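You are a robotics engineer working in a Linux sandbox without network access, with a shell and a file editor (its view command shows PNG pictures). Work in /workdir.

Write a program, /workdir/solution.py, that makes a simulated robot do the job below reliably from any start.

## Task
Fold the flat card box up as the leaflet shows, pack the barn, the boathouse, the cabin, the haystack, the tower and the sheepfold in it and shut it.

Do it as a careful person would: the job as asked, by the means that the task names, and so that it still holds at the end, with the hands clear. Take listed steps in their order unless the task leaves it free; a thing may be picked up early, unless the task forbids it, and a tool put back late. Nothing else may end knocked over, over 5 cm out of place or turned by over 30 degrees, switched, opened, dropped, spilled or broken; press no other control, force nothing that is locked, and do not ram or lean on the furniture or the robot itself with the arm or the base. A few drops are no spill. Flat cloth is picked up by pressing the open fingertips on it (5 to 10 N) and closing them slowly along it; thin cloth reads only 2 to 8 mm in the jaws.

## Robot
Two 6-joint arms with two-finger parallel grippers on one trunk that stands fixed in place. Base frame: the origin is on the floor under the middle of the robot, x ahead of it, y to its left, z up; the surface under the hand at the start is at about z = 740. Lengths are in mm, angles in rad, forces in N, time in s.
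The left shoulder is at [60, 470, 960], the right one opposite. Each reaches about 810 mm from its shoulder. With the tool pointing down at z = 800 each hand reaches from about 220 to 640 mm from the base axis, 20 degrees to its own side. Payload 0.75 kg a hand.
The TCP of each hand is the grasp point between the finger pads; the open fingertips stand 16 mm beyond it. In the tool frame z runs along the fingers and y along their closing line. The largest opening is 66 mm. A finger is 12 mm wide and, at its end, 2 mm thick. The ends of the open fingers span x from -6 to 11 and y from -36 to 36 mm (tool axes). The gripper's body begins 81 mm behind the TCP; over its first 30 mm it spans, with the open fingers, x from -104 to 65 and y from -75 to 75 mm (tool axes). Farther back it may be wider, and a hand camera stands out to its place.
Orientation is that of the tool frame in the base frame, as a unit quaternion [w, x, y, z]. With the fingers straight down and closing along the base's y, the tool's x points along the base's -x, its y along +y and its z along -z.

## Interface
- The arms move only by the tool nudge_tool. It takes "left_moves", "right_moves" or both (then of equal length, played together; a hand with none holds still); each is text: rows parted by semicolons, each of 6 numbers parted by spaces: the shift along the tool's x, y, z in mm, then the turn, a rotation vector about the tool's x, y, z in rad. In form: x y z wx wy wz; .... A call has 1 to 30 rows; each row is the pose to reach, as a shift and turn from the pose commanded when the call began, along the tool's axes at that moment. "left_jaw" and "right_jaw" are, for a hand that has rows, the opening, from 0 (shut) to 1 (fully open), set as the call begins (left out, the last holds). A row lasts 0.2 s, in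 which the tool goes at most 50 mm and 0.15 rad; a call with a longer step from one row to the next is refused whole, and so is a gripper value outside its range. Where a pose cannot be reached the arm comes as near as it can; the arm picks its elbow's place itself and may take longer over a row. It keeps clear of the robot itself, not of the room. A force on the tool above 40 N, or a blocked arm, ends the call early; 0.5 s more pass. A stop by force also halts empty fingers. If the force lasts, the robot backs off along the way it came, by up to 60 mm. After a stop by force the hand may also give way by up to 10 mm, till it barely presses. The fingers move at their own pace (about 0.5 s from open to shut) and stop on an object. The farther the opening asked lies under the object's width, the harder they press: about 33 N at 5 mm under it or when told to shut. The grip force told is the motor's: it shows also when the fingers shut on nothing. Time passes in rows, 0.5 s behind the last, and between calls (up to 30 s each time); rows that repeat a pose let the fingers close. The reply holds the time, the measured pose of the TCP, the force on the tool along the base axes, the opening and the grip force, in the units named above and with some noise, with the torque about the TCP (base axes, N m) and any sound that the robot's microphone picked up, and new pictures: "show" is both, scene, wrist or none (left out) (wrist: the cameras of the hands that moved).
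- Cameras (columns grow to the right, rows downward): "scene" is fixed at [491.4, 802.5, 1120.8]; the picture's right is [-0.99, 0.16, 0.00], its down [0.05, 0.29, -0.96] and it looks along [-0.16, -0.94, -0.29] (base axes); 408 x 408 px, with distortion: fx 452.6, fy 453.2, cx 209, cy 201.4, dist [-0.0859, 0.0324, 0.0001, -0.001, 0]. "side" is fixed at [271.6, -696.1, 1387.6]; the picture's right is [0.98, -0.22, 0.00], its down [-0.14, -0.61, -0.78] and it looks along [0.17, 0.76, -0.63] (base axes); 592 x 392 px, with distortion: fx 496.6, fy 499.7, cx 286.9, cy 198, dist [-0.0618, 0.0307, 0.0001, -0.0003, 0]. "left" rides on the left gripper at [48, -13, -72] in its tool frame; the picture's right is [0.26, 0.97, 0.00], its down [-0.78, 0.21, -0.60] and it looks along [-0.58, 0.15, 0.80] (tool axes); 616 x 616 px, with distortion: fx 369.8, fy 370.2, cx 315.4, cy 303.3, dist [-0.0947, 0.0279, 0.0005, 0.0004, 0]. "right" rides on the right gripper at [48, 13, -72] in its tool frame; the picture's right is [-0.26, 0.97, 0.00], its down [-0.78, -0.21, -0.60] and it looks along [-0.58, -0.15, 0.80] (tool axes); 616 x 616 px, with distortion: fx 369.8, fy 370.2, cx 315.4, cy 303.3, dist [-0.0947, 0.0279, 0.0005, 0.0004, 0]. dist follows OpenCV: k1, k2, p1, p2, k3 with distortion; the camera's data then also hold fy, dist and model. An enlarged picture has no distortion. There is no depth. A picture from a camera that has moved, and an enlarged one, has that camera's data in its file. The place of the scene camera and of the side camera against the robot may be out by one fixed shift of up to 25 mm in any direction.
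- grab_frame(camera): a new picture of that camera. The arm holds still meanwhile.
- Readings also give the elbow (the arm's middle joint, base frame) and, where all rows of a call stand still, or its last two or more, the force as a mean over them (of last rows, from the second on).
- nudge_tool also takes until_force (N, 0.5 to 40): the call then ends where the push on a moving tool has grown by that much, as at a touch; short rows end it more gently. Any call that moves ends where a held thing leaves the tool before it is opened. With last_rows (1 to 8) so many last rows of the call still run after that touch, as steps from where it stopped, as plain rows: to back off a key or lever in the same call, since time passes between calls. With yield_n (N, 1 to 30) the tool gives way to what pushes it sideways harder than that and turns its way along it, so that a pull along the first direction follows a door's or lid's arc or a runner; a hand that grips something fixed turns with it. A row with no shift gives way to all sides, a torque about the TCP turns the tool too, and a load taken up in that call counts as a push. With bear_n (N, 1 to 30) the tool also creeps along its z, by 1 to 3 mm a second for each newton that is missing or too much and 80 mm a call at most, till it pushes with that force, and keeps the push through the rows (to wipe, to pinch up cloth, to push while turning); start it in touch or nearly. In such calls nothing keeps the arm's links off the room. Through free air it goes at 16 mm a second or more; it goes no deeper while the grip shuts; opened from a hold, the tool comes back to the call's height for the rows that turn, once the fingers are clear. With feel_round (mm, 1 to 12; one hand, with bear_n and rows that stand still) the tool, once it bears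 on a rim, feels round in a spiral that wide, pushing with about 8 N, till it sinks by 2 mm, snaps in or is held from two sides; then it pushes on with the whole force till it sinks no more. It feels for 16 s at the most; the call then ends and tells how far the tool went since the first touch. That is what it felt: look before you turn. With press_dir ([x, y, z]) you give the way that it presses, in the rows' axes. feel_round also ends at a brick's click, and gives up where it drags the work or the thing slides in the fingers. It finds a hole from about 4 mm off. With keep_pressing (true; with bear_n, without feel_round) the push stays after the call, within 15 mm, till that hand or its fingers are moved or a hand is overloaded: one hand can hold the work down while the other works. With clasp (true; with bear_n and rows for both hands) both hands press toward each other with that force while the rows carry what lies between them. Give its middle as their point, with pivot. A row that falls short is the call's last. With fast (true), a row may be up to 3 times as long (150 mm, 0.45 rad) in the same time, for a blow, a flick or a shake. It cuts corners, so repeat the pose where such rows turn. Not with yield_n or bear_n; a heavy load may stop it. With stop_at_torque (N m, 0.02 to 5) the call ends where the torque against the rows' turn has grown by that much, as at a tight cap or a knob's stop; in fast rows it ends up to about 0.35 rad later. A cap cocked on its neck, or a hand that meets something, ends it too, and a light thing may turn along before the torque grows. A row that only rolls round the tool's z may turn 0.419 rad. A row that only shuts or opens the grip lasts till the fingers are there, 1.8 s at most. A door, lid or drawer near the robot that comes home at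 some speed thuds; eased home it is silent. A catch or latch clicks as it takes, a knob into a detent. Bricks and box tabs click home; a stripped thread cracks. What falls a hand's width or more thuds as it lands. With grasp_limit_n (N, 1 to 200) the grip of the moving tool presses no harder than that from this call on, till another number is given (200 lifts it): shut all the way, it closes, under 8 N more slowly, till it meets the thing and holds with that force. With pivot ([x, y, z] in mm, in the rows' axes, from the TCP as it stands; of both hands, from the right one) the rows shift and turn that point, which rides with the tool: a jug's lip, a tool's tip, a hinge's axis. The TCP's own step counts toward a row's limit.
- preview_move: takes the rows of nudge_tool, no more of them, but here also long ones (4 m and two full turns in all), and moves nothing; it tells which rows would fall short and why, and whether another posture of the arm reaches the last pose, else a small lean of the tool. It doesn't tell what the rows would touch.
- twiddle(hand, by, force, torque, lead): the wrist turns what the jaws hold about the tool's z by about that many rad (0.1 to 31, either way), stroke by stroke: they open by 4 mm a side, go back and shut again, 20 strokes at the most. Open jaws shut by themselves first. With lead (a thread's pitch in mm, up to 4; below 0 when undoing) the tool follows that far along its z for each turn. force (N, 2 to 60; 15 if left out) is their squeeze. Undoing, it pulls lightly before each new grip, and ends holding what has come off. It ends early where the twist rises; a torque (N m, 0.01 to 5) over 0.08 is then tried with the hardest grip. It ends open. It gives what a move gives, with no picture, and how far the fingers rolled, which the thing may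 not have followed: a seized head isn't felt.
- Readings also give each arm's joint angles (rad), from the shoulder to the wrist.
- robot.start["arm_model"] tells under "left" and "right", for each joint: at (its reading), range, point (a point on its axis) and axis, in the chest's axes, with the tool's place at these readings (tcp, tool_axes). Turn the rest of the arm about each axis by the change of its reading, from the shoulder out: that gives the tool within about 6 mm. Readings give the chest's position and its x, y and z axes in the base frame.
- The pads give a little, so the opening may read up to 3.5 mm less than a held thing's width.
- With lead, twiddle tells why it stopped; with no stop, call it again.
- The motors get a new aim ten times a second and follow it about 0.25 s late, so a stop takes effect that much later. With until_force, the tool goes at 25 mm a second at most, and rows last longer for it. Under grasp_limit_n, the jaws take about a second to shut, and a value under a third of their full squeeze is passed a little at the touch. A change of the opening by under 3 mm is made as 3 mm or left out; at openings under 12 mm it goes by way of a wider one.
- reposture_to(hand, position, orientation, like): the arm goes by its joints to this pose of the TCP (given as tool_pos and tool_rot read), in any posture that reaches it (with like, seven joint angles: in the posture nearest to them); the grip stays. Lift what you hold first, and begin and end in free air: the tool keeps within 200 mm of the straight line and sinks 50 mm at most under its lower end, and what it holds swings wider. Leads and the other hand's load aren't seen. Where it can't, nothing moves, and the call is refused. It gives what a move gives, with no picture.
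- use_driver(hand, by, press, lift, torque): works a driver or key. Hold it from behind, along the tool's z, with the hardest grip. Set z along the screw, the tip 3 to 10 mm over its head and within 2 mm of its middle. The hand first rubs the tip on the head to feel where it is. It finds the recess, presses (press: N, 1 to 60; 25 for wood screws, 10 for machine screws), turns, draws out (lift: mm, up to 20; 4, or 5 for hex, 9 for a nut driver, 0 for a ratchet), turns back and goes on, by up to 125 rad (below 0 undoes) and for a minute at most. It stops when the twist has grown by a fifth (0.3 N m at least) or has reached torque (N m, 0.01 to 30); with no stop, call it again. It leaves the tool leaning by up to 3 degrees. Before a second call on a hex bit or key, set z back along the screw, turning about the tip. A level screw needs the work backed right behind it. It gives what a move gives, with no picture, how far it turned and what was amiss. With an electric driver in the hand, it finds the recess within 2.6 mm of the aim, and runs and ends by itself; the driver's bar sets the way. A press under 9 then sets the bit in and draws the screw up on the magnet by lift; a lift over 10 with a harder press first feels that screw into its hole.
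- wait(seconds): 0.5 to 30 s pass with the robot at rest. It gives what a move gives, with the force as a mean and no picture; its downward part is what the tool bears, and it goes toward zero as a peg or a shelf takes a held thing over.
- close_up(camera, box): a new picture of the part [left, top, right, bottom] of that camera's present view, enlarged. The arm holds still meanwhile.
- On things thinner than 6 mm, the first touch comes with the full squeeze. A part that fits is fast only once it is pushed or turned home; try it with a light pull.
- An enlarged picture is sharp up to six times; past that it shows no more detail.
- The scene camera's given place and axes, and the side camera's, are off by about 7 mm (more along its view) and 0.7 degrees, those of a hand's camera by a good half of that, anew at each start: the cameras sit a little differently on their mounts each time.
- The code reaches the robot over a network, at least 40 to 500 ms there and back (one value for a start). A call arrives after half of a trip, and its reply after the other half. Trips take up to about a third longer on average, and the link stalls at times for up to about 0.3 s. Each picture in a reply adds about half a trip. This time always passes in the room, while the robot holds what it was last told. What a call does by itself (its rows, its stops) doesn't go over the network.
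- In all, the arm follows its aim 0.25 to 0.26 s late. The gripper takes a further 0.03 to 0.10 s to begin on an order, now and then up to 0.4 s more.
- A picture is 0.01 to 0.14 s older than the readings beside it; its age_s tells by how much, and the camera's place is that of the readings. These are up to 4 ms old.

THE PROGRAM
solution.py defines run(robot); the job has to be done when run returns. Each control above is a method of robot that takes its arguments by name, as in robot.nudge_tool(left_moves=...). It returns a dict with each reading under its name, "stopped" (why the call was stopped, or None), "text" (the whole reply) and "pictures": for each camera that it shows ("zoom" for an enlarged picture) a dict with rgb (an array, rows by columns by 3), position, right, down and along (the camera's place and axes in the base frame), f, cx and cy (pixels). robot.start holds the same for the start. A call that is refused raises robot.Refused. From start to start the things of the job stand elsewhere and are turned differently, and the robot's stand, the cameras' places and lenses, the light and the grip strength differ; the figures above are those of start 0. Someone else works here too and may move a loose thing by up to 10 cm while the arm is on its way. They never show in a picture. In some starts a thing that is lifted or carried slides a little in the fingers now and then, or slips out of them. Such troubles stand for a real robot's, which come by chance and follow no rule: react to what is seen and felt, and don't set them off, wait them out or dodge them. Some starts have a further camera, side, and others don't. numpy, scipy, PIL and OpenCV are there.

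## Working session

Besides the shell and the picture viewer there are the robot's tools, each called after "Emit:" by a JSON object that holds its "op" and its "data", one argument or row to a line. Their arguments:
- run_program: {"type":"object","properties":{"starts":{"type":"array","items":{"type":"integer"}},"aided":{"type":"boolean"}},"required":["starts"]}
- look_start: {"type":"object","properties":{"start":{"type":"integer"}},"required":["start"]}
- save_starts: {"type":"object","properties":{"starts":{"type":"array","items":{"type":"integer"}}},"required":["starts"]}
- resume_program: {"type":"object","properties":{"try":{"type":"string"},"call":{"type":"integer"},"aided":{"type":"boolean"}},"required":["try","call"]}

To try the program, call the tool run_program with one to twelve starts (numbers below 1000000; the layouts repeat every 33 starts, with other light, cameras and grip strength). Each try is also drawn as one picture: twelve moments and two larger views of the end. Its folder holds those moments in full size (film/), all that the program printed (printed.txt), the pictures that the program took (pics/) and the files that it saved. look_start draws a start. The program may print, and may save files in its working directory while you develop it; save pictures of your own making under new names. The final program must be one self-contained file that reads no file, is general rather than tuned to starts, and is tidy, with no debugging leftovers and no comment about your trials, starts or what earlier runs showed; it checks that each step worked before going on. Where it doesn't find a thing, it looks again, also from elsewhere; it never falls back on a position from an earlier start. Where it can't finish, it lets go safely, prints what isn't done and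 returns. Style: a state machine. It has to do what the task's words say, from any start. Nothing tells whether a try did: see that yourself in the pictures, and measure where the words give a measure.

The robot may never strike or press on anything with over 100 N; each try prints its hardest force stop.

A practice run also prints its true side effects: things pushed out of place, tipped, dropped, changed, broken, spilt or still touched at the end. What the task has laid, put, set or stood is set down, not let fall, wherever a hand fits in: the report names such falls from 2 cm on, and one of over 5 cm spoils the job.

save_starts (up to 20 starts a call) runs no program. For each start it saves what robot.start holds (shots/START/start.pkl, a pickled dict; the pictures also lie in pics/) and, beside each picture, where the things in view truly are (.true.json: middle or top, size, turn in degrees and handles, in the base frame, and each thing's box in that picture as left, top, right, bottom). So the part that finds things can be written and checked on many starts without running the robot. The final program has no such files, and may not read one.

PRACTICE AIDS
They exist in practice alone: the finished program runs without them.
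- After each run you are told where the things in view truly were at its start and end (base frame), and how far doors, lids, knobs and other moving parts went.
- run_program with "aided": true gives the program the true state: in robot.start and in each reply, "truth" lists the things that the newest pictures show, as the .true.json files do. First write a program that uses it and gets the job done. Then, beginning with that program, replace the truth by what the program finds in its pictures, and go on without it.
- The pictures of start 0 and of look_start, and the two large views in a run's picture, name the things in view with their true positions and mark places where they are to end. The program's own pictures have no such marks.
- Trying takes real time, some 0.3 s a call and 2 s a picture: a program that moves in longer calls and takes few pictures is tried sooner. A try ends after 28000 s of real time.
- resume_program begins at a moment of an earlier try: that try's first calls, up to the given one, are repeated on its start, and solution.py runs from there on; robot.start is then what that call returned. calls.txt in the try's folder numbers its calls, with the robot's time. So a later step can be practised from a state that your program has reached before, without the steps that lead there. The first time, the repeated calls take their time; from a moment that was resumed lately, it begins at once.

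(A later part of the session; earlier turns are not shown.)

```bash
cd /workdir; cat fin/c_box.py fin/d_see.py
```

```text
# ------------------------------------------------------------------------------------- the box

CARD = 3.0


def mirrored(outline):
    return [(-x, y) for x, y in outline][::-1]


def symmetric(half):
    return half + mirrored(half)


SIDE = [(81.5, -73.4), (130.5, -73.4), (130.5, 73.4), (81.5, 73.4)]
FRONT_EAR = [(84.8, -73.4), (84.8, -132.8), (118.6, -132.8), (128.6, -112.7), (128.6, -73.4)]
BACK_EAR = [(84.8, 73.4), (128.6, 73.4), (128.6, 110.2), (118.5, 130.2), (84.8, 130.2)]
WING = [(77, 132.4), (87.1, 134.8), (98.1, 144), (108.8, 159.3), (118, 177.5), (118, 246.7), (77, 263)]
SLOT = [(26, -72), (26, -67.3), (62, -67.3), (62, -72)]

# panel: (the panel it hangs on, a point of the crease, the crease's axis, outline), all as laid flat
PANELS = {
    "floor": (None, (0, 0), X, symmetric([(81.5, -76.5), (81.5, 76.5)])),
    "right side": ("floor", (81.5, 0), -Y, SIDE),
    "left side": ("floor", (-81.5, 0), Y, mirrored(SIDE)),
    "right front ear": ("right side", (0, -73.4), -X, FRONT_EAR),
    "left front ear": ("left side", (0, -73.4), -X, mirrored(FRONT_EAR)),
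    "right back ear": ("right side", (0, 73.4), X, BACK_EAR),
    "left back ear": ("left side", (0, 73.4), X, mirrored(BACK_EAR)),
    "front wall": ("floor", (0, -76.5), -X, symmetric([(82.9, -125.6), (82.9, -82), (81.5, -76.5)])),
    "wall top": ("front wall", (0, -125.6), -X, symmetric([(78.7, -132.4), (78.7, -125.6)])),
    "inner wall": ("wall top", (0, -132.4), -X,
                   symmetric([(26, -179), (28, -182), (59, -182), (61, -179), (75.9, -179), (78.7, -132.4)])),
    "back wall": ("floor", (0, 76.5), X, symmetric([(81.4, 76.5), (81.4, 125.7)])),
    "lid": ("back wall", (0, 125.7), X, symmetric([(77, 125.7), (77, 268.6)])),
    "right lid wing": ("lid", (77, 0), -Y, WING),
    "left lid wing": ("lid", (-77, 0), Y, mirrored(WING)),
    "lid flap": ("lid", (0, 268.6), X, symmetric([(72.7, 268.6), (60.5, 310.2)])),
}
PLAN_SCALE, PLAN_CORNER = 4, vec(-140, -190)


def draw_plan():
    """The flat blank as a picture of panel numbers, -1 where there is no card."""
    plan = np.full((510 * PLAN_SCALE, 280 * PLAN_SCALE), -1, np.int16)
    shapes = [(i, panel[3]) for i, panel in enumerate(PANELS.values())] + [(-1, SLOT), (-1, mirrored(SLOT))]
    for number, outline in shapes:
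        cv2.fillPoly(plan, [np.round((np.array(outline) - PLAN_CORNER) * PLAN_SCALE).astype(np.int32)], number)
    return plan


PLAN = draw_plan()


def panel_at(points):
    cells = np.round((points[..., :2] - PLAN_CORNER) * PLAN_SCALE)
    cells = np.clip(cells, 0, np.array(PLAN.shape[::-1]) - 1).astype(int)
    return PLAN[cells[..., 1], cells[..., 0]]


def sample_edges(spacing=3.0):
    """Points along the panels' edges at half thickness, their outward normals, and their panels."""
    points, normals, owners = [], [], []
    shapes = [(i, panel[3]) for i, panel in enumerate(PANELS.values())] + [(0, SLOT), (0, mirrored(SLOT))]
    for number, outline in shapes:
        corners = np.column_stack([outline, np.full(len(outline), CARD / 2)])
        for a, b in zip(corners, np.roll(corners, -1, axis=0)):
            count = int(np.linalg.norm(b - a) / spacing)
            for i in range(count if count > 1 else 0):
                points.append(a + (i + 0.5) / count * (b - a))
                normals.append(np.cross(unit(b - a), Z))
                owners.append(number)
    return np.array(points), np.array(normals), np.array(owners)


EDGE_POINTS, EDGE_NORMALS, EDGE_PANELS = sample_edges()
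EDGE_IS_CUT = panel_at(EDGE_POINTS + EDGE_NORMALS) < 0
EDGE_IS_FLUTED = EDGE_IS_CUT & (np.abs(EDGE_NORMALS[:, 0]) > 0.5)
NUMBER = {name: i for i, name in enumerate(PANELS)}


class Box:
    """The box's place on the table (x, y, yaw) and the angles of its creases (0 is flat)."""

    def __init__(self, place, angles=None):
        self.place = np.array(place, float)
        self.angles = np.zeros(len(PANELS)) if angles is None else np.array(angles, float)

    def __getitem__(self, name):
        return self.angles[NUMBER[name]]

    def folded(self, angles):
        box = Box(self.place, self.angles)
        for name, angle in angles.items():
            box.angles[NUMBER[name]] = angle
        return box

    def frame(self):
        return on_table(*self.place)

    def holds(self, place):
        """Whether a place is over the floor, between the walls."""
        return bool(np.all(np.abs(apply(inverse(self.frame()), (*place[:2], 0))[:2]) < (75, 66)))

    def panel_poses(self):
        poses = []
        for (parent, (x, y), axis, _), angle in zip(PANELS.values(), self.angles):
            crease, rot = vec(x, y, CARD / 2), turn(axis, angle)
            poses.append(poses[NUMBER[parent]] @ pose(rot, crease - rot @ crease) if parent else self.frame())
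        return np.array(poses)

    def edges(self):
        """Edge points, their outward normals and their panels' normals, in the base frame."""
        poses = self.panel_poses()[EDGE_PANELS]
        points = np.einsum("nij,nj->ni", poses[:, :3, :3], EDGE_POINTS) + poses[:, :3, 3]
        return points, np.einsum("nij,nj->ni", poses[:, :3, :3], EDGE_NORMALS), poses[:, :3, 2]

    def walls(self):
        """Points all over the panels, apart from the floor, in the base frame."""
        points = grid(np.arange(-130, 131, 3.0), np.arange(-181, 311, 3.0), CARD / 2).reshape(-1, 3)
        numbers = panel_at(points)
        return np.vstack([apply(p, points[numbers == i]) for i, p in enumerate(self.panel_poses()) if i])

    def depths(self, eye, points):
        """How far from the eye the rays through the points meet card first; inf where they don't."""
        rays = unit(points - eye)
        depths = np.full(len(points), np.inf)
        for number, panel in enumerate(self.panel_poses()):
            origin, ways = apply(inverse(panel), eye), rays @ panel[:3, :3]
            reach = (CARD / 2 - origin[2]) / np.where(np.abs(ways[:, 2]) < 1e-6, 1e-6, ways[:, 2])
            hit = (reach > 0) & (panel_at(origin + reach[:, None] * ways) == number)
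            depths = np.where(hit, np.minimum(depths, reach), depths)
        return depths


# -------------------------------------------------------------------------------------- seeing

CARD_WARMTH = 0.40          # log(red / blue) of card, less that of the grey table
FINGERTIP_ROW = 195         # a hand's own fingers show below this row of its pictures


class Picture:
    """A hand camera's picture, split into brightness and two colour channels."""

    def __init__(self, data, arm):
        self.data, self.arm, self.joints = data, arm, arm.joints
        rgb = cv2.GaussianBlur(data["rgb"].astype(np.float32), (0, 0), 0.7)
        red, green, blue = np.log(rgb + 14).transpose(2, 0, 1)
        self.light, self.warm, self.green = green.copy(), red - blue, green - (red + blue) / 2
        dark = rgb[..., 0] < 0.42 * np.percentile(rgb[..., 0], 80)
        if arm.grey is None:
            arm.grey = self.table_colour(~dark & (rgb.max(axis=2) < 245))
        self.warm -= arm.grey[0]
        self.green -= arm.grey[1]
        self.tan = np.clip(self.warm / CARD_WARMTH, 0, 1)
        black = dark & (cv2.blur(self.warm, (5, 5)) < 1.45 * CARD_WARMTH)
        black = cv2.morphologyEx(black.astype(np.uint8), cv2.MORPH_OPEN, np.ones((11, 11)))
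        black[FINGERTIP_ROW] = 0
        _, patches, sizes, _ = cv2.connectedComponentsWithStats(black)
        reaching_in = np.isin(patches, np.r_[patches[0], patches[-1], patches[:, 0], patches[:, -1]])
        robot = black * (reaching_in & (sizes[patches, cv2.CC_STAT_AREA] > 3000))
        self.clear = cv2.erode(1 - robot, np.ones((11, 11)), borderValue=0).astype(np.float32)

    def table_colour(self, usable):
        """The colour that is common in the picture and has card's colour common beside it."""
        counts, bounds = np.histogram(self.warm[usable], np.arange(-0.6, 1.6, 0.01))
        counts = cv2.GaussianBlur(counts.astype(float), (0, 0), 3).ravel()
        step = round(100 * CARD_WARMTH)
        table = usable & (np.abs(self.warm - bounds[np.argmax(counts[:-step] * counts[step:])]) < 0.08)
        return np.median(self.warm[table]), np.median(self.green[table])

    def camera(self):
        return self.arm.true_pose(self.joints) @ self.arm.mount

    def project(self, points, camera=None):
        """Pixels of points; those behind the camera land outside the picture."""
        camera = self.camera() if camera is None else camera
        local = (np.asarray(points, float) - camera[:3, 3]) @ camera[:3, :3]
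        flat = local[..., :2] / np.maximum(local[..., 2:], 1e-3)
        x, y = np.moveaxis(np.clip(flat, -2, 2), -1, 0)
        k1, k2, p1, p2, _ = self.data["dist"]
        square = x * x + y * y
        radial = 1 + k1 * square + k2 * square ** 2
        u = x * radial + 2 * p1 * x * y + p2 * (square + 2 * x * x)
        v = y * radial + p1 * (square + 2 * y * y) + 2 * p2 * x * y
        return np.stack([self.data["f"] * u + self.data["cx"], self.data["fy"] * v + self.data["cy"]], axis=-1)

    def lines(self, camera, points, tangents, outwards):
        """Edge points in the picture, with the unit normals there that lead off the card."""
        pixels = self.project(points, camera)
        normals = unit(self.project(points + tangents, camera) - pixels)[:, ::-1] * [1, -1]
        way = np.sum(normals * (self.project(points + outwards, camera) - pixels), axis=1)
        return pixels, normals * np.where(way < 0, -1, 1)[:, None]

    def cardness(self):
        """1 on card, -1 on other things, 0 where the robot is in the way."""
        card = (np.abs(self.warm - CARD_WARMTH - 0.08) < 0.25) & (np.abs(self.green - 0.04) < 0.08)
        return (2 * card - 1).astype(np.float32) * self.clear


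def sample(image, pixels):
    count = pixels.size // 2
    table = np.resize(pixels.astype(np.float32), (count // 256 + 1, 256, 2))
    return cv2.remap(np.asarray(image, np.float32), table, None, cv2.INTER_LINEAR).ravel()[:count].reshape(pixels.shape[:-1])


def grid(xs, ys, z):
    x, y = np.meshgrid(xs, ys)
    return np.stack([x, y, np.full(x.shape, z)], axis=-1)


def profiles(image, pixels, normals, radius):
    """The image across each edge, in half pixels out to 4 beyond the radius, smoothed along the edge."""
    offsets = np.arange(-radius - 4, radius + 4.1, 0.5)
    across = pixels[:, None] + normals[:, None] * offsets[:, None]
    along = normals[:, None, ::-1] * [1, -1]
    return sum(sample(image, across + step * along) for step in (-3, 0, 3)) / 3


def drops(profile):
    return profile[:, 6:-10] - profile[:, 10:-6]


def peaks(responses, radius):
    """The offset and the height of each response's peak."""
    peak = responses[:, 1:-1].argmax(axis=1) + 1
    before, top, after = (responses[np.arange(len(peak)), peak + i] for i in (-1, 0, 1))
    between = np.clip(0.5 * (before - after) / np.minimum(before - 2 * top + after, -1e-6), -1, 1)
    return 0.5 * (peak + between) - radius, top


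def search_box(pictures, box, turns):
    """Rough place of the box: its shape, turned in these ways, is slid over the pictured table."""
    cell, half = 4.0, 360.0
    xs, ys = np.arange(-240, 960, cell), np.arange(-760, 700, cell)
    tables = [sample(p.cardness(), p.project(grid(xs, ys, TABLE_Z + CARD))) for p in pictures]
    best = (-np.inf, None)
    for yaw in box.place[2] + turns:
        poses = Box([*box.place[:2], yaw], box.angles).panel_poses()
        outlines = [apply(p, np.insert(panel[3], 2, CARD, axis=1)) for p, panel in zip(poses, PANELS.values())]
        scores = 0
        for picture, table in zip(pictures, tables):
            eye = picture.camera()[:3, 3]
            shape = np.zeros((int(2 * half / cell) + 1,) * 2, np.float32)
            for corners in outlines:
                cast = eye + (corners - eye) * (eye[2] - TABLE_Z - CARD) / np.maximum(eye[2] - corners[:, 2:], 20)
                cv2.fillPoly(shape, [np.round((cast[:, :2] - box.place[:2] + half) / cell).astype(np.int32)], 1)
            scores = scores + cv2.matchTemplate(table, 2 * shape - cv2.dilate(shape, np.ones((13, 13))), cv2.TM_CCORR)
        _, score, _, (column, row) = cv2.minMaxLoc(scores)
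        if score > best[0]:
            best = score, Box([xs[column] + half, ys[row] + half, yaw], box.angles)
    return best[1]


# ------------------------------------------------------------ learning the arms' errors

ERROR_SPREAD = vec(1.5, 0.6, 0.6, 4, 2, 2, 0.3, 0.3, 0.3, 3, 3, 3, 0.4, 0.4, 0.2, 4, 4, 1.5)


def fit_camera(picture, blank):
    """The camera's pose against the flat blank and the weights of a twist of it, or None."""
    camera = inverse(blank.frame()) @ picture.camera()
    points, outwards = EDGE_POINTS[EDGE_IS_CUT] + Z * CARD / 2, EDGE_NORMALS[EDGE_IS_CUT]
    rim = np.all([panel_at(points + reach * outwards) < 0 for reach in (4, 7, 10)], axis=0)
    tan = np.exp(picture.light - picture.green) * np.sinh(picture.warm / 2)
    tan = np.where(picture.warm > 2.5 * CARD_WARMTH, 0, tan / np.percentile(tan, 90)).astype(np.float32)
    for radius in (24, 16, 10, 6, 4, 3, 2, 2):
        pixels, normals = picture.lines(camera, points, np.cross(outwards, Z), outwards)
        found, drop = peaks(drops(profiles(tan, pixels, normals, radius)), radius)
        targets = pixels + normals * found[:, None]
        visible = (sample(picture.clear, pixels) > 0.5) & (rim | (radius < 4))
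        good = visible & (sample(picture.clear, targets) > 0.5) & (drop > 0.15)
        if good.sum() < 40:
            return None
        facing = np.sum(unit(camera[:3, 3] - points) * outwards, axis=1) > 0.1
        weights = np.where(facing & (radius < 4), 0.4, 1.0)[good]

        def misses(v):
            moved = picture.project(points[good], camera @ twist(v))
            return np.sum((moved - targets[good]) * normals[good], axis=1) * weights

        step, information = robust_step(misses, np.zeros(6), 0, np.repeat([3, 12], 3), max(0.5, radius / 5))
        close = np.sum(np.abs(misses(step)) < 1)
        camera = camera @ twist(step)
    if close < 0.6 * visible.sum():
        return None
    spread = 2 * np.linalg.inv(information) + np.diag([0.04 ** 2] * 3 + [0.2 ** 2] * 3)
    return camera, np.linalg.inv(np.linalg.cholesky(spread))


def sight_blank(pictures, blank):
    """(picture, camera against the blank, weights) for each picture that shows the blank well."""
    fits = [(p, fit_camera(p, search_box([p], blank, np.arange(-9, 10, 3)))) for p in pictures]
    return [(p, *fit) for p, fit in fits if fit]


def calibrate(arms, series):
    """Fit both arms' errors to series of sightings, each of the blank lying in one place.

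    Returns the blank as it lay last, and for each hand the number of those sightings that agree.
    """
    def seen_place(picture, camera, _):
        frame = picture.camera() @ inverse(camera)
        return (*frame[:2, 3], yaw_of(frame))

    def misses(v):
        for arm, errors in zip(arms, v[:36].reshape(2, 18)):
            arm.set_errors(errors)
        return np.concatenate([weights @ twist_of(inverse(on_table(*place) @ camera) @ picture.camera())
                               for place, sightings in zip(v[36:].reshape(-1, 3), series)
                               for picture, camera, weights in sightings])

    places = np.ravel([np.median([seen_place(*s) for s in sightings], axis=0) for sightings in series])
    v = prior = np.r_[np.zeros(36), places]
    for scale in (200, 20, 6, 3, 2):
        v = robust_step(misses, v, prior, np.r_[ERROR_SPREAD, ERROR_SPREAD, np.full(len(places), 100)], scale)[0]
    errors = np.linalg.norm(misses(v).reshape(-1, 6), axis=1)[-len(series[-1]):]
    agreeing = [s[0].arm for s, error in zip(series[-1], errors) if error < 6]
    return Box(v[-3:]), [agreeing.count(arm) for arm in arms]


# ---------------------------------------------------------------------- following the box

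# which edge points, the offsets to their visible rims, where they were found, and how well (0 to 1)
Edges = namedtuple("Edges", "numbers rims pixels normals weights strength")


def find_edges(picture, box, radius):
    """Look for the edges that the box should show in a picture, within a radius (pixels).

    An edge shows as a step from card to table, as the dark band of the flutes, or as a step of shade.
    """
    camera = picture.camera()
    eye = camera[:3, 3]
    points, outwards, faces = box.edges()
    tangents, rays, distance = np.cross(outwards, faces), unit(points - eye), np.linalg.norm(points - eye, axis=1)
    across = unit(np.cross(tangents, rays))
    across *= np.where(np.sum(across * outwards, axis=1) < 0, -1, 1)[:, None]
    behind = box.depths(eye, points + 4 * across)
    outline = np.isinf(behind)
    fluted = ~outline & EDGE_IS_FLUTED & (np.sum(rays * outwards, axis=1) < -0.4)
    bent = np.abs(box.angles[EDGE_PANELS]) > 30
    shaded = ~outline & ~fluted & (bent | EDGE_IS_CUT & (behind > distance + 10))
    thickness = np.where(EDGE_IS_CUT, np.abs(np.sum(faces * across, axis=1)), outline) * ~fluted
    rims = across * (CARD / 2 * thickness)[:, None]
    pixels, normals = picture.lines(camera, points + rims, tangents, across)
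    unhidden = box.depths(eye, points - 0.5 * outwards) > distance - 5
    used = np.flatnonzero((outline | fluted | shaded) & unhidden & (sample(picture.clear, pixels) > 0.5))
    pixels, normals, outline, fluted = pixels[used], normals[used], outline[used, None], fluted[used, None]
    light = profiles(picture.light, pixels, normals, radius)
    band = np.minimum(light[:, 1:-15], light[:, 15:-1]) - light[:, 8:-8]
    shade = np.abs(drops(light)) / 0.1
    responses = np.where(outline, drops(profiles(picture.tan, pixels, normals, radius)) / 0.4,
                         np.where(fluted, np.maximum(band / 0.15, np.minimum(0.5 * shade, 0.9)), shade))
    found, strength = peaks(responses, radius)
    targets = pixels + normals * found[:, None]
    crowd = cKDTree(pixels).query_ball_point(pixels, 2.2, return_length=True)
    weights = np.where(outline | fluted, 1, 0.5).ravel() * sample(picture.clear, targets) / crowd
    return Edges(used, rims[used], targets, normals, weights, np.clip(strength, 0, 1))


def support(pictures, box, radius=2):
    """The weight of the box's edges that the pictures bear out, and of all that should show."""
    found = [find_edges(p, box, radius) for p in pictures]
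    return sum(e.weights @ e.strength for e in found), sum(e.weights.sum() for e in found)


def refine_box(pictures, box, radii):
    """Fit the box's place and all creases that have been bent to the edges in the pictures."""
    free = np.flatnonzero(box.angles)
    cameras = [p.camera() for p in pictures]

    def box_of(v):
        changed = Box(v[:3])
        changed.angles[free] = v[3:]
        return changed

    def misses(v):
        points = box_of(v).edges()[0]
        return np.concatenate([[0]] + [
            np.sum((picture.project(points[e.numbers] + e.rims, camera) - e.pixels) * e.normals, axis=1)
            * e.weights * (e.strength > 0.4) for picture, camera, e in zip(pictures, cameras, found)])

    v = prior = np.r_[box.place, box.angles[free]]
    for radius in radii:
        found = [find_edges(p, box_of(v), radius) for p in pictures]
        spread = np.r_[20, 20, 10, np.full(len(free), 3 if radius < 9 else 0.1)]
        v = robust_step(misses, v, prior, spread, max(0.6, radius / 5))[0]
    return box_of(v)


def fit_box(pictures, guesses, doubts):
    """Fit the best of some guesses to the pictures; doubts gives, for some creases, a range to try throughout."""
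    def merit(trial):
        borne, due = support(pictures, trial, 3)
        return borne - 0.5 * due

    box = max((refine_box(pictures, guess, (14, 9, 7, 5)) for guess in guesses), key=merit)
    for name, (low, high) in list(doubts.items()) * min(len(doubts), 2):
        box = max([box] + [box.folded({name: a}) for a in np.arange(low, high, 5)], key=merit)
    box = refine_box(pictures, box, (5, 3, 2))
    borne, due = support(pictures, box)
    return box, borne / (due + 30)


def locate_box(pictures, guesses, doubts):
    """The box as the pictures show it, wherever on the table it now is; None if they don't."""
    box, quality = fit_box(pictures, guesses, doubts)
    if quality < 0.65:
        moved = search_box(pictures, guesses[0], np.arange(-48, 49, 4))
        moved = search_box(pictures, moved, np.arange(-6, 7, 2))
        there = fit_box(pictures, [Box(moved.place, guess.angles) for guess in guesses], doubts)
        box, quality = max((box, quality), there, key=lambda fit: fit[1])
    return box if quality > 0.5 else None
```

```bash
cd /workdir; cat fin/e_fold.py
```

```text
# ------------------------------------------------------------------------------------- folding
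# Creased card springs back by some two fifths, so each panel is bent far beyond its place and held there.
# All poses here are in the box's frame.  `way` is +1 for the right (far) side of the box, -1 for the left.

PRESSING = tool(lean(0, -35), Y)


def upright(swing):
    """The jaws along y and the camera towards the robot, with the fingertips swung towards +y."""
    return tool(-in_yz(90 + swing), -X)


def drag_blank(rig, blank, places):
    """Slide the blank through places on the table, under a fingertip of each hand."""
    rig.frame = np.eye(4)
    rots = {"left": tool(lean(0, -33), Y), "right": tool(lean(0, 25), -Y)}
    across = np.linspace(-1, 1, 13) * (35 if blank.angles.any() else 65)
    behind_ears = max(blank["left front ear"], blank["right front ear"]) > 0

    def stray(spot):
        return max(abs(apply(on_table(*place), spot)[0] - 372) for place in [blank.place] + places)

    spots = {hand: min(grid(across, ys, 5).reshape(-1, 3), key=stray)
             for hand, ys in (("left", (140, 105)), ("right", [-15] if behind_ears else (-55, -100)))}

    def at(hand, place, height=0):
        return tip_at(rots[hand], apply(on_table(*place), spots[hand]) + height * Z)

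    rig.travel({hand: at(hand, blank.place, 130) for hand in HANDS}, dict.fromkeys(HANDS, 0))
    rig.move_both({hand: [at(hand, blank.place, 12)] for hand in HANDS})
    rig.move_both({hand: [at(hand, blank.place), (at(hand, blank.place), -11 * Z)] for hand in HANDS}, step=4)
    for start, end in zip([blank.place] + places, places):
        pulls = {hand: 4 * unit((at(hand, end) - at(hand, start))[:3, 3]) - 11 * Z for hand in HANDS}
        rig.move_both({hand: [(at(hand, start + share * (end - start)), pulls[hand])
                              for share in np.linspace(0, 1, 6)] for hand in HANDS}, step=9, rest=2)
    lags = {hand: np.clip((at(hand, end) - rig.pose(hand))[:3, 3] * [1, 1, 0], -15, 15) for hand in HANDS}
    rig.move_both({hand: [(shift(*lags[hand]) @ at(hand, end), pulls[hand])] for hand in HANDS}, step=4, rest=2)
    rig.move_both({hand: [rig.pose(hand), shift(0, 0, 130) @ rig.pose(hand)] for hand in HANDS})


def hold_down(rig, x, y, force, width=OPEN):
    """Press the box to the table with both fingertips of the left hand."""
    def at(height):
        return tip_at(PRESSING, (x, y, height))

    if rig.tip("left")[2] > 30:
        rig.travel({"left": at(120)}, {"left": width})
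    else:
        rig.rise("left", 18)
    rig.move("left", at(15))
    rig.move("left", at(5), step=4)
    rig.move("left", (at(5), force[2] * Z), (at(5), force), frozen=True)


def fold_side(rig, box, way, bend):
    """Hook a side's edge off the table, get a finger under it and roll it over the floor."""
    angle = box[side_name(way)]
    out, crease = way * X, vec(81.5 * way, -50, 0)
    rot = tool(lean(-13 * way, 0), Y)
    finger = finger_towards(rot, out)

    def at(point):
        return tip_at(rot, crease + point, finger, OPEN)

    def spoke(a):
        return cos(a) * out + sin(a) * Z

    def behind(a):
        low = 49 * spoke(a) + min(11, 49 * sin(a) - 2) * rot[:, 2]
        share = np.clip((a - 45) / 35, 0, 1)
        return (1 - share) * low + share * 38 * spoke(a) + CARD / 2 * (Z - spoke(a + 90))

    def pushing(a):
        return at(behind(a)), 4 * spoke(a + 90) - 3 * (a < 50) * spoke(a)

    if angle < 18:
        hold_down(rig, -22 * way, -24, vec(7 * way, 0, -24), 50)
    rig.travel({"right": at(59 * out + 110 * Z)}, {"right": OPEN})
    if angle < 18:
        for push in (14, 16, 18):
            rig.move("right", at(59 * out + 25 * Z), at(55 * out + 10 * Z))
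            rig.move("right", at(54 * out + Z), step=3)
            rig.move("right", at(54 * out - 5 * Z), step=3, rest=1, frozen=True, feeling=True)
            level = np.clip(rig.tip("right", finger)[2], -3, 2) * Z
            rig.move("right", (at(48.5 * out + level), -push * out - 6 * Z), step=3, frozen=True)
            rig.move("right", *[(at(48.5 * spoke(a) + level), min(3, 0.2 * a) * spoke(a + 90) - push * spoke(a))
                                for a in np.linspace(0, 34, 9)[1:]], step=4)
            rig.wait(1.5)
            if np.linalg.norm(rig.tip("right", finger) - crease) > 44:
                break
        angle = 12
        rig.move("right", at(59 * out + 22 * Z), step=6)
    angle = min(angle, 60)
    rig.move("right", at(behind(angle) + 8 * out + 12 * Z), at(behind(angle) + 7 * out), step=8)
    hold_down(rig, -18 * way, 52, vec(2 * way, 0, -20), 50)
    rig.move("right", *map(pushing, np.linspace(angle, bend, 22)), step=6, rest=2)
    aim = bend
    for _ in range(3):
        tip = rig.tip("right", finger) - crease - CARD / 2 * Z
        short = bend - angle_of(tip @ out, tip[2]) - 2.3
        if short < 1.5:
            break
        aim += min(short, 10)
        rig.move("right", pushing(aim), rest=2)
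    rig.wait(6)
    rig.move("right", *[at(behind(a)) for a in np.linspace(bend - 10, 70, 6)], step=8)


def side_name(way, part="side"):
    return ("right " if way > 0 else "left ") + part


def fold_front_ear(rig, box, way, bend):
    """Take a front ear between the loose jaws and swing it in."""
    angle = box[side_name(way, "front ear")]

    def along(a):
        return vec(-way * sin(a), -cos(a), 0)

    def at(a, aside=0, height=24, side=88):
        heading = np.clip(a, -10, 150)
        point = vec(way * (81.5 + 24 * cos(side) / sin(side)), -73.4, height) + 44 * along(a)
        return tip_at(tool(-Z, way * along(heading)), point + aside * along(heading + 90))

    side = box[side_name(way)]
    hold_down(rig, 0, 135, -20 * Z)
    rig.travel({"right": at(angle, 0, 110, side)}, {"right": 36})
    rig.move("right", at(angle, 0, 24, side))
    if angle < 0:
        rig.move("right", *[at(a, 14) for a in np.linspace(angle, 0, 4)], step=8)
    angle = max(angle, 0)
    rig.move("right", at(angle), jaw=8, rest=1)
    rig.move("right", *map(at, np.linspace(angle, bend, 20)), step=8, swing=0.14)
    rig.wait(6)
    rig.move("right", *map(at, np.linspace(bend, 90, 8)), step=8, swing=0.14)
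    rig.move("right", at(90), at(90, 0, 90), jaw=25)


def near_finger(y, z, swing, width=OPEN):
    """The upright tool with the tip of its finger on the -y side at a point."""
    return tip_at(upright(swing), (0, y, z), -1, width)


def far_finger(y, z, swing, width=OPEN):
    return tip_at(upright(swing), (0, y, z), 1, width)


def raise_front_wall(rig, box):
    """Lift the box by a side, get a finger under the front, raise it and crease the wall's top."""
    def at(y, z, swing):
        """While it leans low, the hand keeps to the robot's side, away from what stands on the table."""
        low = np.clip((swing - 35) / 10, 0, 1)
        return tip_at(turn(Z, -28 * low) @ upright(swing), (-10 - 35 * low, y, z), -1, OPEN)

    def under(a, radius, swing):
        return at(-76.5 - radius * cos(a) - 1.5 * sin(a), 1.5 + radius * sin(a), swing)

    def side_at(height):
        return tip_at(tool(lean(0, -15), Y), (-81.5, -10, height))

    rig.travel({"left": side_at(120), "right": at(-200, 130, 25)}, {"left": 30, "right": OPEN})
    rig.move_both({"left": [side_at(60), side_at(24)], "right": [at(-200, 50, 35), at(-200, 12, 45)]})
    rig.move("left", side_at(24), jaw=0, rest=2)
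    rig.move("right", at(-198, 5, 45), step=4)
    rig.move("left", side_at(50), step=8)
    rig.move("right", at(-166, 5, 45), step=8)
    rig.move("left", side_at(27), step=6)
    rig.move("left", side_at(27), side_at(27), side_at(27), side_at(80), jaw=30)
    hold_down(rig, 0, 60, vec(0, -3, -20))
    rig.move("right", *[under(*step) for step in ((15, 90, 45), (30, 88, 40), (45, 85, 35), (60, 80, 30),
                                                  (75, 75, 25), (90, 72, 20))], step=7)
    rig.move("right", *[(at(-78 + 22 * sin(a), 50.6 + 22 * cos(a) + 1.5 * sin(a), 20), 8 * in_yz(-a))
                        for a in (0, 15, 30, 45, 60)], step=4)
    rig.wait(3)
    rig.move("right", at(-80, 70, 20), at(-130, 60, 25), at(-170, 75, 30), at(-190, 130, 30), step=12)


def roll_front_wall(rig, box):
    """Roll the inner wall over the ears, squeeze it till its tabs are over their slots, and press them home.

    The tabs scrape over the floor; rocking the jaws forward lifts them, and rocking back lowers them.
    """
    def squeeze(swing, grip):
        rig.move("right", (near_finger(-78, 7, swing, 12), -2 * Z), jaw=0, swing=0.025, rest=4, grasp_limit_n=grip)

    def outside(wall, radius=40):
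        """For a wall whose creases are all bent already: one finger behind it, the other over the inner wall."""
        _, y, z = vec(0, -76.5, 1.5) + radius * in_yz(180 - wall) + 6 * in_yz(270 - wall)
        return near_finger(y, z, 0.85 * (90 - wall), 42)

    hold_down(rig, 0, 105, vec(0, -3, -18))
    if box["wall top"] + box["inner wall"] < 62:
        rig.travel({"right": far_finger(-165, 150, 30, 56)}, {"right": 56})
        rig.move("right", far_finger(-165, 90, 35, 56), far_finger(-150, 80, 35, 56))
        rig.move("right", *[far_finger(*step, 56) for step in ((-115, 84, 35), (-80, 92, 35), (-55, 89, 32), (-39, 75, 20),
                                                               (-33, 63, 8), (-31, 52, 0), (-31, 36, 0))], step=6)
    else:
        wall = min(box["front wall"], 90)
        rig.travel({"right": shift(0, 0, 50) @ outside(wall, 100)}, {"right": 42})
        rig.move("right", outside(wall, 100), outside(wall, 46), *map(outside, np.linspace(wall, 90, 8)), step=6)
    for y, z, width, swing in ((-83, 28, 46, 0), (-79, 18, 37, -2), (-78.5, 6, 32, -3), (-78, 6, 24, -3)):
        rig.move("right", (near_finger(y, z, swing, width), -3 * Z), jaw=width, step=3, rest=2)
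    for _ in range(4):
        squeeze(-3, 200)
        squeeze(5, 200)
        if rig.arms["right"].width < 11.5:
            break
        squeeze(-3, 4)
    squeeze(-3, 200)
    for grip in (12, 3):
        squeeze(-3, grip)
    rig.move("right", rig.pose("right"), jaw=40, rest=3, grasp_limit_n=200)
    rig.rise("right", 62)
    rig.move("right", tip_at(upright(0), (0, -70.5, 60)), jaw=0, rest=2)
    rig.move("right", (tip_at(upright(0), (0, -70.5, 52)), -22 * Z), step=3, rest=3)


FRONT_PINCH = tip_at(upright(0), (0, -73.5, 15))


def pinch_front_wall(rig):
    """Hold the box down by its front wall with the right hand."""
    rig.travel({"right": shift(0, 0, 110) @ FRONT_PINCH}, {"right": 30})
    rig.move("right", FRONT_PINCH)
    rig.move("right", FRONT_PINCH, jaw=0, rest=2)
    rig.move("right", (FRONT_PINCH, -15 * Z))


def slide_box(rig, box, place):
    """Lead the pinched box to a place."""
    there = inverse(box.frame()) @ on_table(*place) @ FRONT_PINCH
    rig.move("right", (rig.aim("right"), -3 * Z), (there, -3 * Z), (there, -15 * Z), step=8, swing=0.05)


def let_go_front_wall(rig):
    rig.move("right", rig.pose("right"))
    rig.move("right", shift(0, 0, 3) @ rig.pose("right"), jaw=28, rest=2)
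    rig.rise("right", 70)


def fold_back_ear(rig, box, way, bend):
    """Sweep a back ear in with the shut jaws."""
    def at(a, height=30):
        leading = vec(-10.6 * np.clip(3 * cos(a), -1, 1), 8.25 - 11.75 * np.clip(3 * sin(a), -1, 1))
        x, y = vec(81.5, 73.4) + 42 * in_xy(a + 90)[:2] + 1.5 * in_xy(a)[:2] - leading
        return tip_at(tool(lean(way * np.clip(-a / 4, 0, 12), -25), Y), (way * x, y, height))

    start = box[side_name(way, "back ear")] - 24
    rig.travel({"left": at(start, 110)}, {"left": 0})
    rig.move("left", at(start))
    rig.move("left", *[(at(a), -3 * vec(way * cos(a), sin(a), 0)) for a in np.linspace(start + 12, bend, 22)], step=9)
    rig.wait(6)
    rig.move("left", *map(at, np.linspace(bend - 10, 70, 7)), at(70, 80), step=10)


def on_lid(wall, lid, along, inside=-1.5, x=0):
    """A point of the lid, for these angles of the back wall and of the lid's crease, from which `along` counts."""
    return vec(x, 76.5, 1.5) + 49.2 * in_yz(wall) + along * in_yz(wall + lid) + inside * in_yz(wall + lid + 90)


def lid_slope(box):
    _, y, z = apply(inverse(box.frame()) @ box.panel_poses()[NUMBER["lid"]], (0, 240, 1.5))
    return angle_of(y - 76.5, z - 1.5)


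def raise_back_wall(rig, box):
    """Tip the box forward by its front wall, get a finger under the lid and raise it with the back wall."""
    def at(y, z):
        return far_finger(y, z, -45)

    def under(slope, along=166):
        return at(*on_lid(slope, 0, along)[1:])

    slope = max(10, lid_slope(box) - 5)
    if slope < 12:
        rig.travel({"left": at(326, 110)}, {"left": OPEN})
        rig.move("left", at(326, 8))
        tipped = shift(0, -78, 0) @ pose(turn(X, 7)) @ shift(0, 78, 0) @ FRONT_PINCH
        rig.move("right", (tipped, -5 * Z), step=3, swing=0.03)
        rig.move("left", at(288, 8), step=10)
        rig.move("right", (FRONT_PINCH, -15 * Z), step=3, swing=0.04)
    else:
        rig.travel({"left": shift(0, 0, 60) @ under(slope, 215)}, {"left": OPEN})
        rig.move("left", under(slope, 215))
    rig.move("left", *map(under, np.linspace(slope, 100, 10)), step=14)
    rig.wait(4)
    rig.move("left", *map(under, np.arange(90, 39, -10)), under(40, 205), step=16)


def fold_wing(rig, box, way, width):
    """Roll a wing up between the jaws, then squeeze it down on the lid till the jaws are so wide."""
    rest, angle = lid_slope(box), box[side_name(way, "lid wing")]

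    def pinching(a, along=103):
        spoke = way * cos(a) * X + sin(a) * in_yz(rest + 90)
        return tip_at(tool(-in_yz(rest), -way * spoke), on_lid(rest, 0, along, 0, way * 77) + 33 * spoke)

    def astride(x, opening, roll, slope=70, along=103):
        inside, pitch = in_yz(slope + 90), roll * (0.25 if way > 0 else 0.38)
        rot = tool(-in_yz(slope - pitch), -cos(roll) * X + way * sin(roll) * inside)
        across = rot[:, 1] * finger_towards(rot, inside)
        outer = on_lid(slope, 0, along, -1.5 - 5 * sin(roll), way * (x - opening * abs(across[0])))
        return tip_at(rot, outer + across * opening / 2)

    if angle < 35:
        rig.travel({"left": pinching(angle, 225)}, {"left": 60})
        rig.move("left", pinching(angle))
        rig.move("left", pinching(angle), jaw=0, rest=2)
        rig.move("left", *map(pinching, np.linspace(angle, 108, 15)), swing=0.14)
        rig.wait(2)
        rig.move("left", *map(pinching, np.linspace(108, 62, 7)), swing=0.14)
        rig.move("left", pinching(62), pinching(62, 205), jaw=30)
    rig.travel({"left": astride(125, OPEN, 56, rest - 7, 215)}, {"left": OPEN})
    rig.move("left", astride(125, OPEN, 56, rest - 7), *[astride(120, OPEN, 56, s) for s in np.linspace(rest, 70, 4)])
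    for x, opening, roll in ((72, OPEN, 56), (62, 44, 45), (52, 30, 25), (43, width, 0)):
        rig.move("left", astride(x, opening, roll), jaw=opening, step=8)
    rig.wait(5.5)
    rig.move("left", *[astride(40, 52, 0, s) for s in np.linspace(70, rest, 4)], astride(40, 52, 0, rest, 215), jaw=52)


def fold_flap(rig, box, bend):
    """Crease the lid's flap half way: it has to stay springy, since its friction keeps the lid shut."""
    rest, angle = vec(box["back wall"], box["lid"]), box["lid flap"]

    def at(a, radius=14):
        """The lid is drawn back where the flap would point too far forward."""
        excess = np.clip(0.5 * (a - 80), 0, 18) + rest[1] * np.clip((a - 10) / 50, 0, 1)
        wall, lid = rest - excess * unit(rest) / unit(rest).sum()
        return tip_at(upright(wall + lid + a - 90), on_lid(wall, lid, 142.9, 0) + radius * in_yz(wall + lid + a))

    rig.travel({"left": at(angle, 85)}, {"left": 60})
    rig.move("left", at(angle))
    rig.move("left", at(angle), jaw=0, rest=2)
    rig.move("left", *map(at, np.linspace(angle, bend, 14)), swing=0.14)
    rig.wait(4)
    rig.move("left", *map(at, np.linspace(bend, 60, 6)), swing=0.14)
    rig.move("left", at(60), at(60, 70), jaw=30)


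def spanning(other, width, gape, alongs, inside=-1.5):
    """The point over the closing lid that lies a jaws' width from the other fingertip."""
    return min((on_lid(90, 90 - gape, along, inside) for along in alongs),
               key=lambda point: abs(np.linalg.norm(point - other) - width))


def swing_lid(rig, box):
    """While the right hand holds the front down, the left swings the lid over and stays astride its crease.

    The fingertip slides down the lid as it pushes, which keeps the box from tipping.  Tells whether it went well.
    """
    def behind(slope, off=0):
        wall = min(slope - box["lid"], 90)
        _, y, z = on_lid(wall, slope - wall, np.interp(slope, (40, 90, 138), (125, 102, 60)), -1.5 - off)
        swing = -np.degrees(np.arccos(np.clip((85 - y) / 62, 0.42, 1)))
        return near_finger(y, z, swing, 62), (off == 0) * 2.5 * in_yz(slope + 90)

    def astride(y):
        _, lid_y, lid_z = spanning(vec(0, y, 43), 62, 29, np.arange(20, 80, 0.25))
        return near_finger(lid_y, lid_z, angle_of(lid_z - 43, y - lid_y) - 90, 62), 2.5 * in_yz(-120)

    def on_front(y, z):
        return far_finger(y, z, 39, 16)

    rest = box["back wall"] + box["lid"]
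    pushes = [behind(slope) for slope in np.linspace(rest + 3, 138, 12)]
    around = [shift(0, 100, 130) @ behind(rest, 25)[0], shift(0, 70, 30) @ behind(rest, 25)[0], behind(rest, 25)]
    rig.travel({"right": on_front(-85, 130), "left": around[0]}, {"right": 16, "left": 62})
    rig.move("right", on_front(-77, 72), on_front(-75, 58))
    rig.move("right", on_front(-75, 53), step=3)
    rig.move("right", (on_front(-75, 52.5), -18 * Z), (on_front(-75, 52.5), 3 * Y - 20 * Z), frozen=True)
    rig.move("left", *around[1:])
    rig.move("left", *pushes, step=9, rest=2)
    swung = gap(rig.pose("left"), rig.aim("left"))[0] < 9 and rig.tip("right", 1)[2] > 45
    if not swung:
        rig.move("left", *pushes[::-1], *around[::-1], step=12)
    rig.move("right", rig.pose("right"))
    rig.move("right", on_front(-77, 59), on_front(-120, 85), far_finger(-120, 170, 35, 16), step=12)
    if swung:
        rig.move("left", astride(80), astride(77), step=6, rest=2)
    return swung


def tuck_flap(rig, box):
    """One fingertip bends the flap in behind the front wall; the other then presses the lid down flush."""
    rest, width = box["lid flap"], 47

    def on_flap(gape, flap, off=0):
        heading = 180 - gape + flap
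        near = on_lid(90, 90 - gape, 142.9, 0) + 28 * in_yz(heading) + (1.5 + off) * in_yz(heading - 90)
        hover = np.interp(flap, (85, 105), (6, 0)) + off
        far = spanning(near, width, gape, np.arange(30, 130, 0.25), -1.5 - hover)
        push = 0.07 * max(flap - rest, 0) * in_yz(heading + 90) - (gape < 20) * Z
        return near_finger(*near[1:], angle_of(*(far - near)[1:]), width), push

    rig.move("right", on_flap(27, rest, 35), on_flap(27, rest, 6), jaw=width)
    for bend in (110, 118):
        rig.move("right", *[on_flap(27, a) for a in np.linspace(rest, bend, 8)], step=4, rest=1)
        rig.move("right", on_flap(22, bend), on_flap(17, bend), on_flap(12.5, bend), step=4, rest=2)
        _, y, z = rig.tip("right", 1)
        if angle_of(76.5 - y, z - 52.2) < 16.5:
            rig.move("right", (far_finger(y, z, 12, width), -Z), (far_finger(y - 1, z - 2, 0, width), -2 * Z), swing=0.06)
            to_wall = min(y + 73, OPEN)
            rig.move("right", *[(far_finger(y - 2, height, 0, to_wall), -push * Z)
                                for height, push in ((z - 3, 2), (58, 3), (52.2, 4), (52.2, 8))], jaw=to_wall, step=3, rest=3)
            return
        rig.move("right", on_flap(27, bend - 15), on_flap(27, rest, 6), step=6)


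def let_go_lid(rig):
    """The hands leave by ways that are free also if the lid springs open."""
    left = rig.pose("left")
    rig.move("left", shift(0, 10, 5) @ left, shift(0, 70, 50) @ left, shift(0, 130, 170) @ left, step=14)
    right = rig.pose("right")
    rig.move("right", right, shift(0, 0, 12) @ right, step=3)
    rig.move("right", shift(0, -50, 60) @ right, shift(0, -70, 150) @ right)


def shut_lid(rig, box):
    if swing_lid(rig, box):
        tuck_flap(rig, box)
        let_go_lid(rig)


def press_lid(rig, box):
    """Press home a lid whose flap is already behind the front wall."""
    def at(height):
        return tip_at(upright(0), (0, -40, height))

    top = on_lid(box["back wall"], box["lid"], 118)[2]
    rig.travel({"right": at(150)}, {"right": 0})
    rig.move("right", at(top + 10))
    rig.move("right", (at(top), -2 * Z), (at(52.2), -4 * Z), (at(52.2), -10 * Z), step=3, rest=3)
    rig.move("right", at(65), step=3)
```

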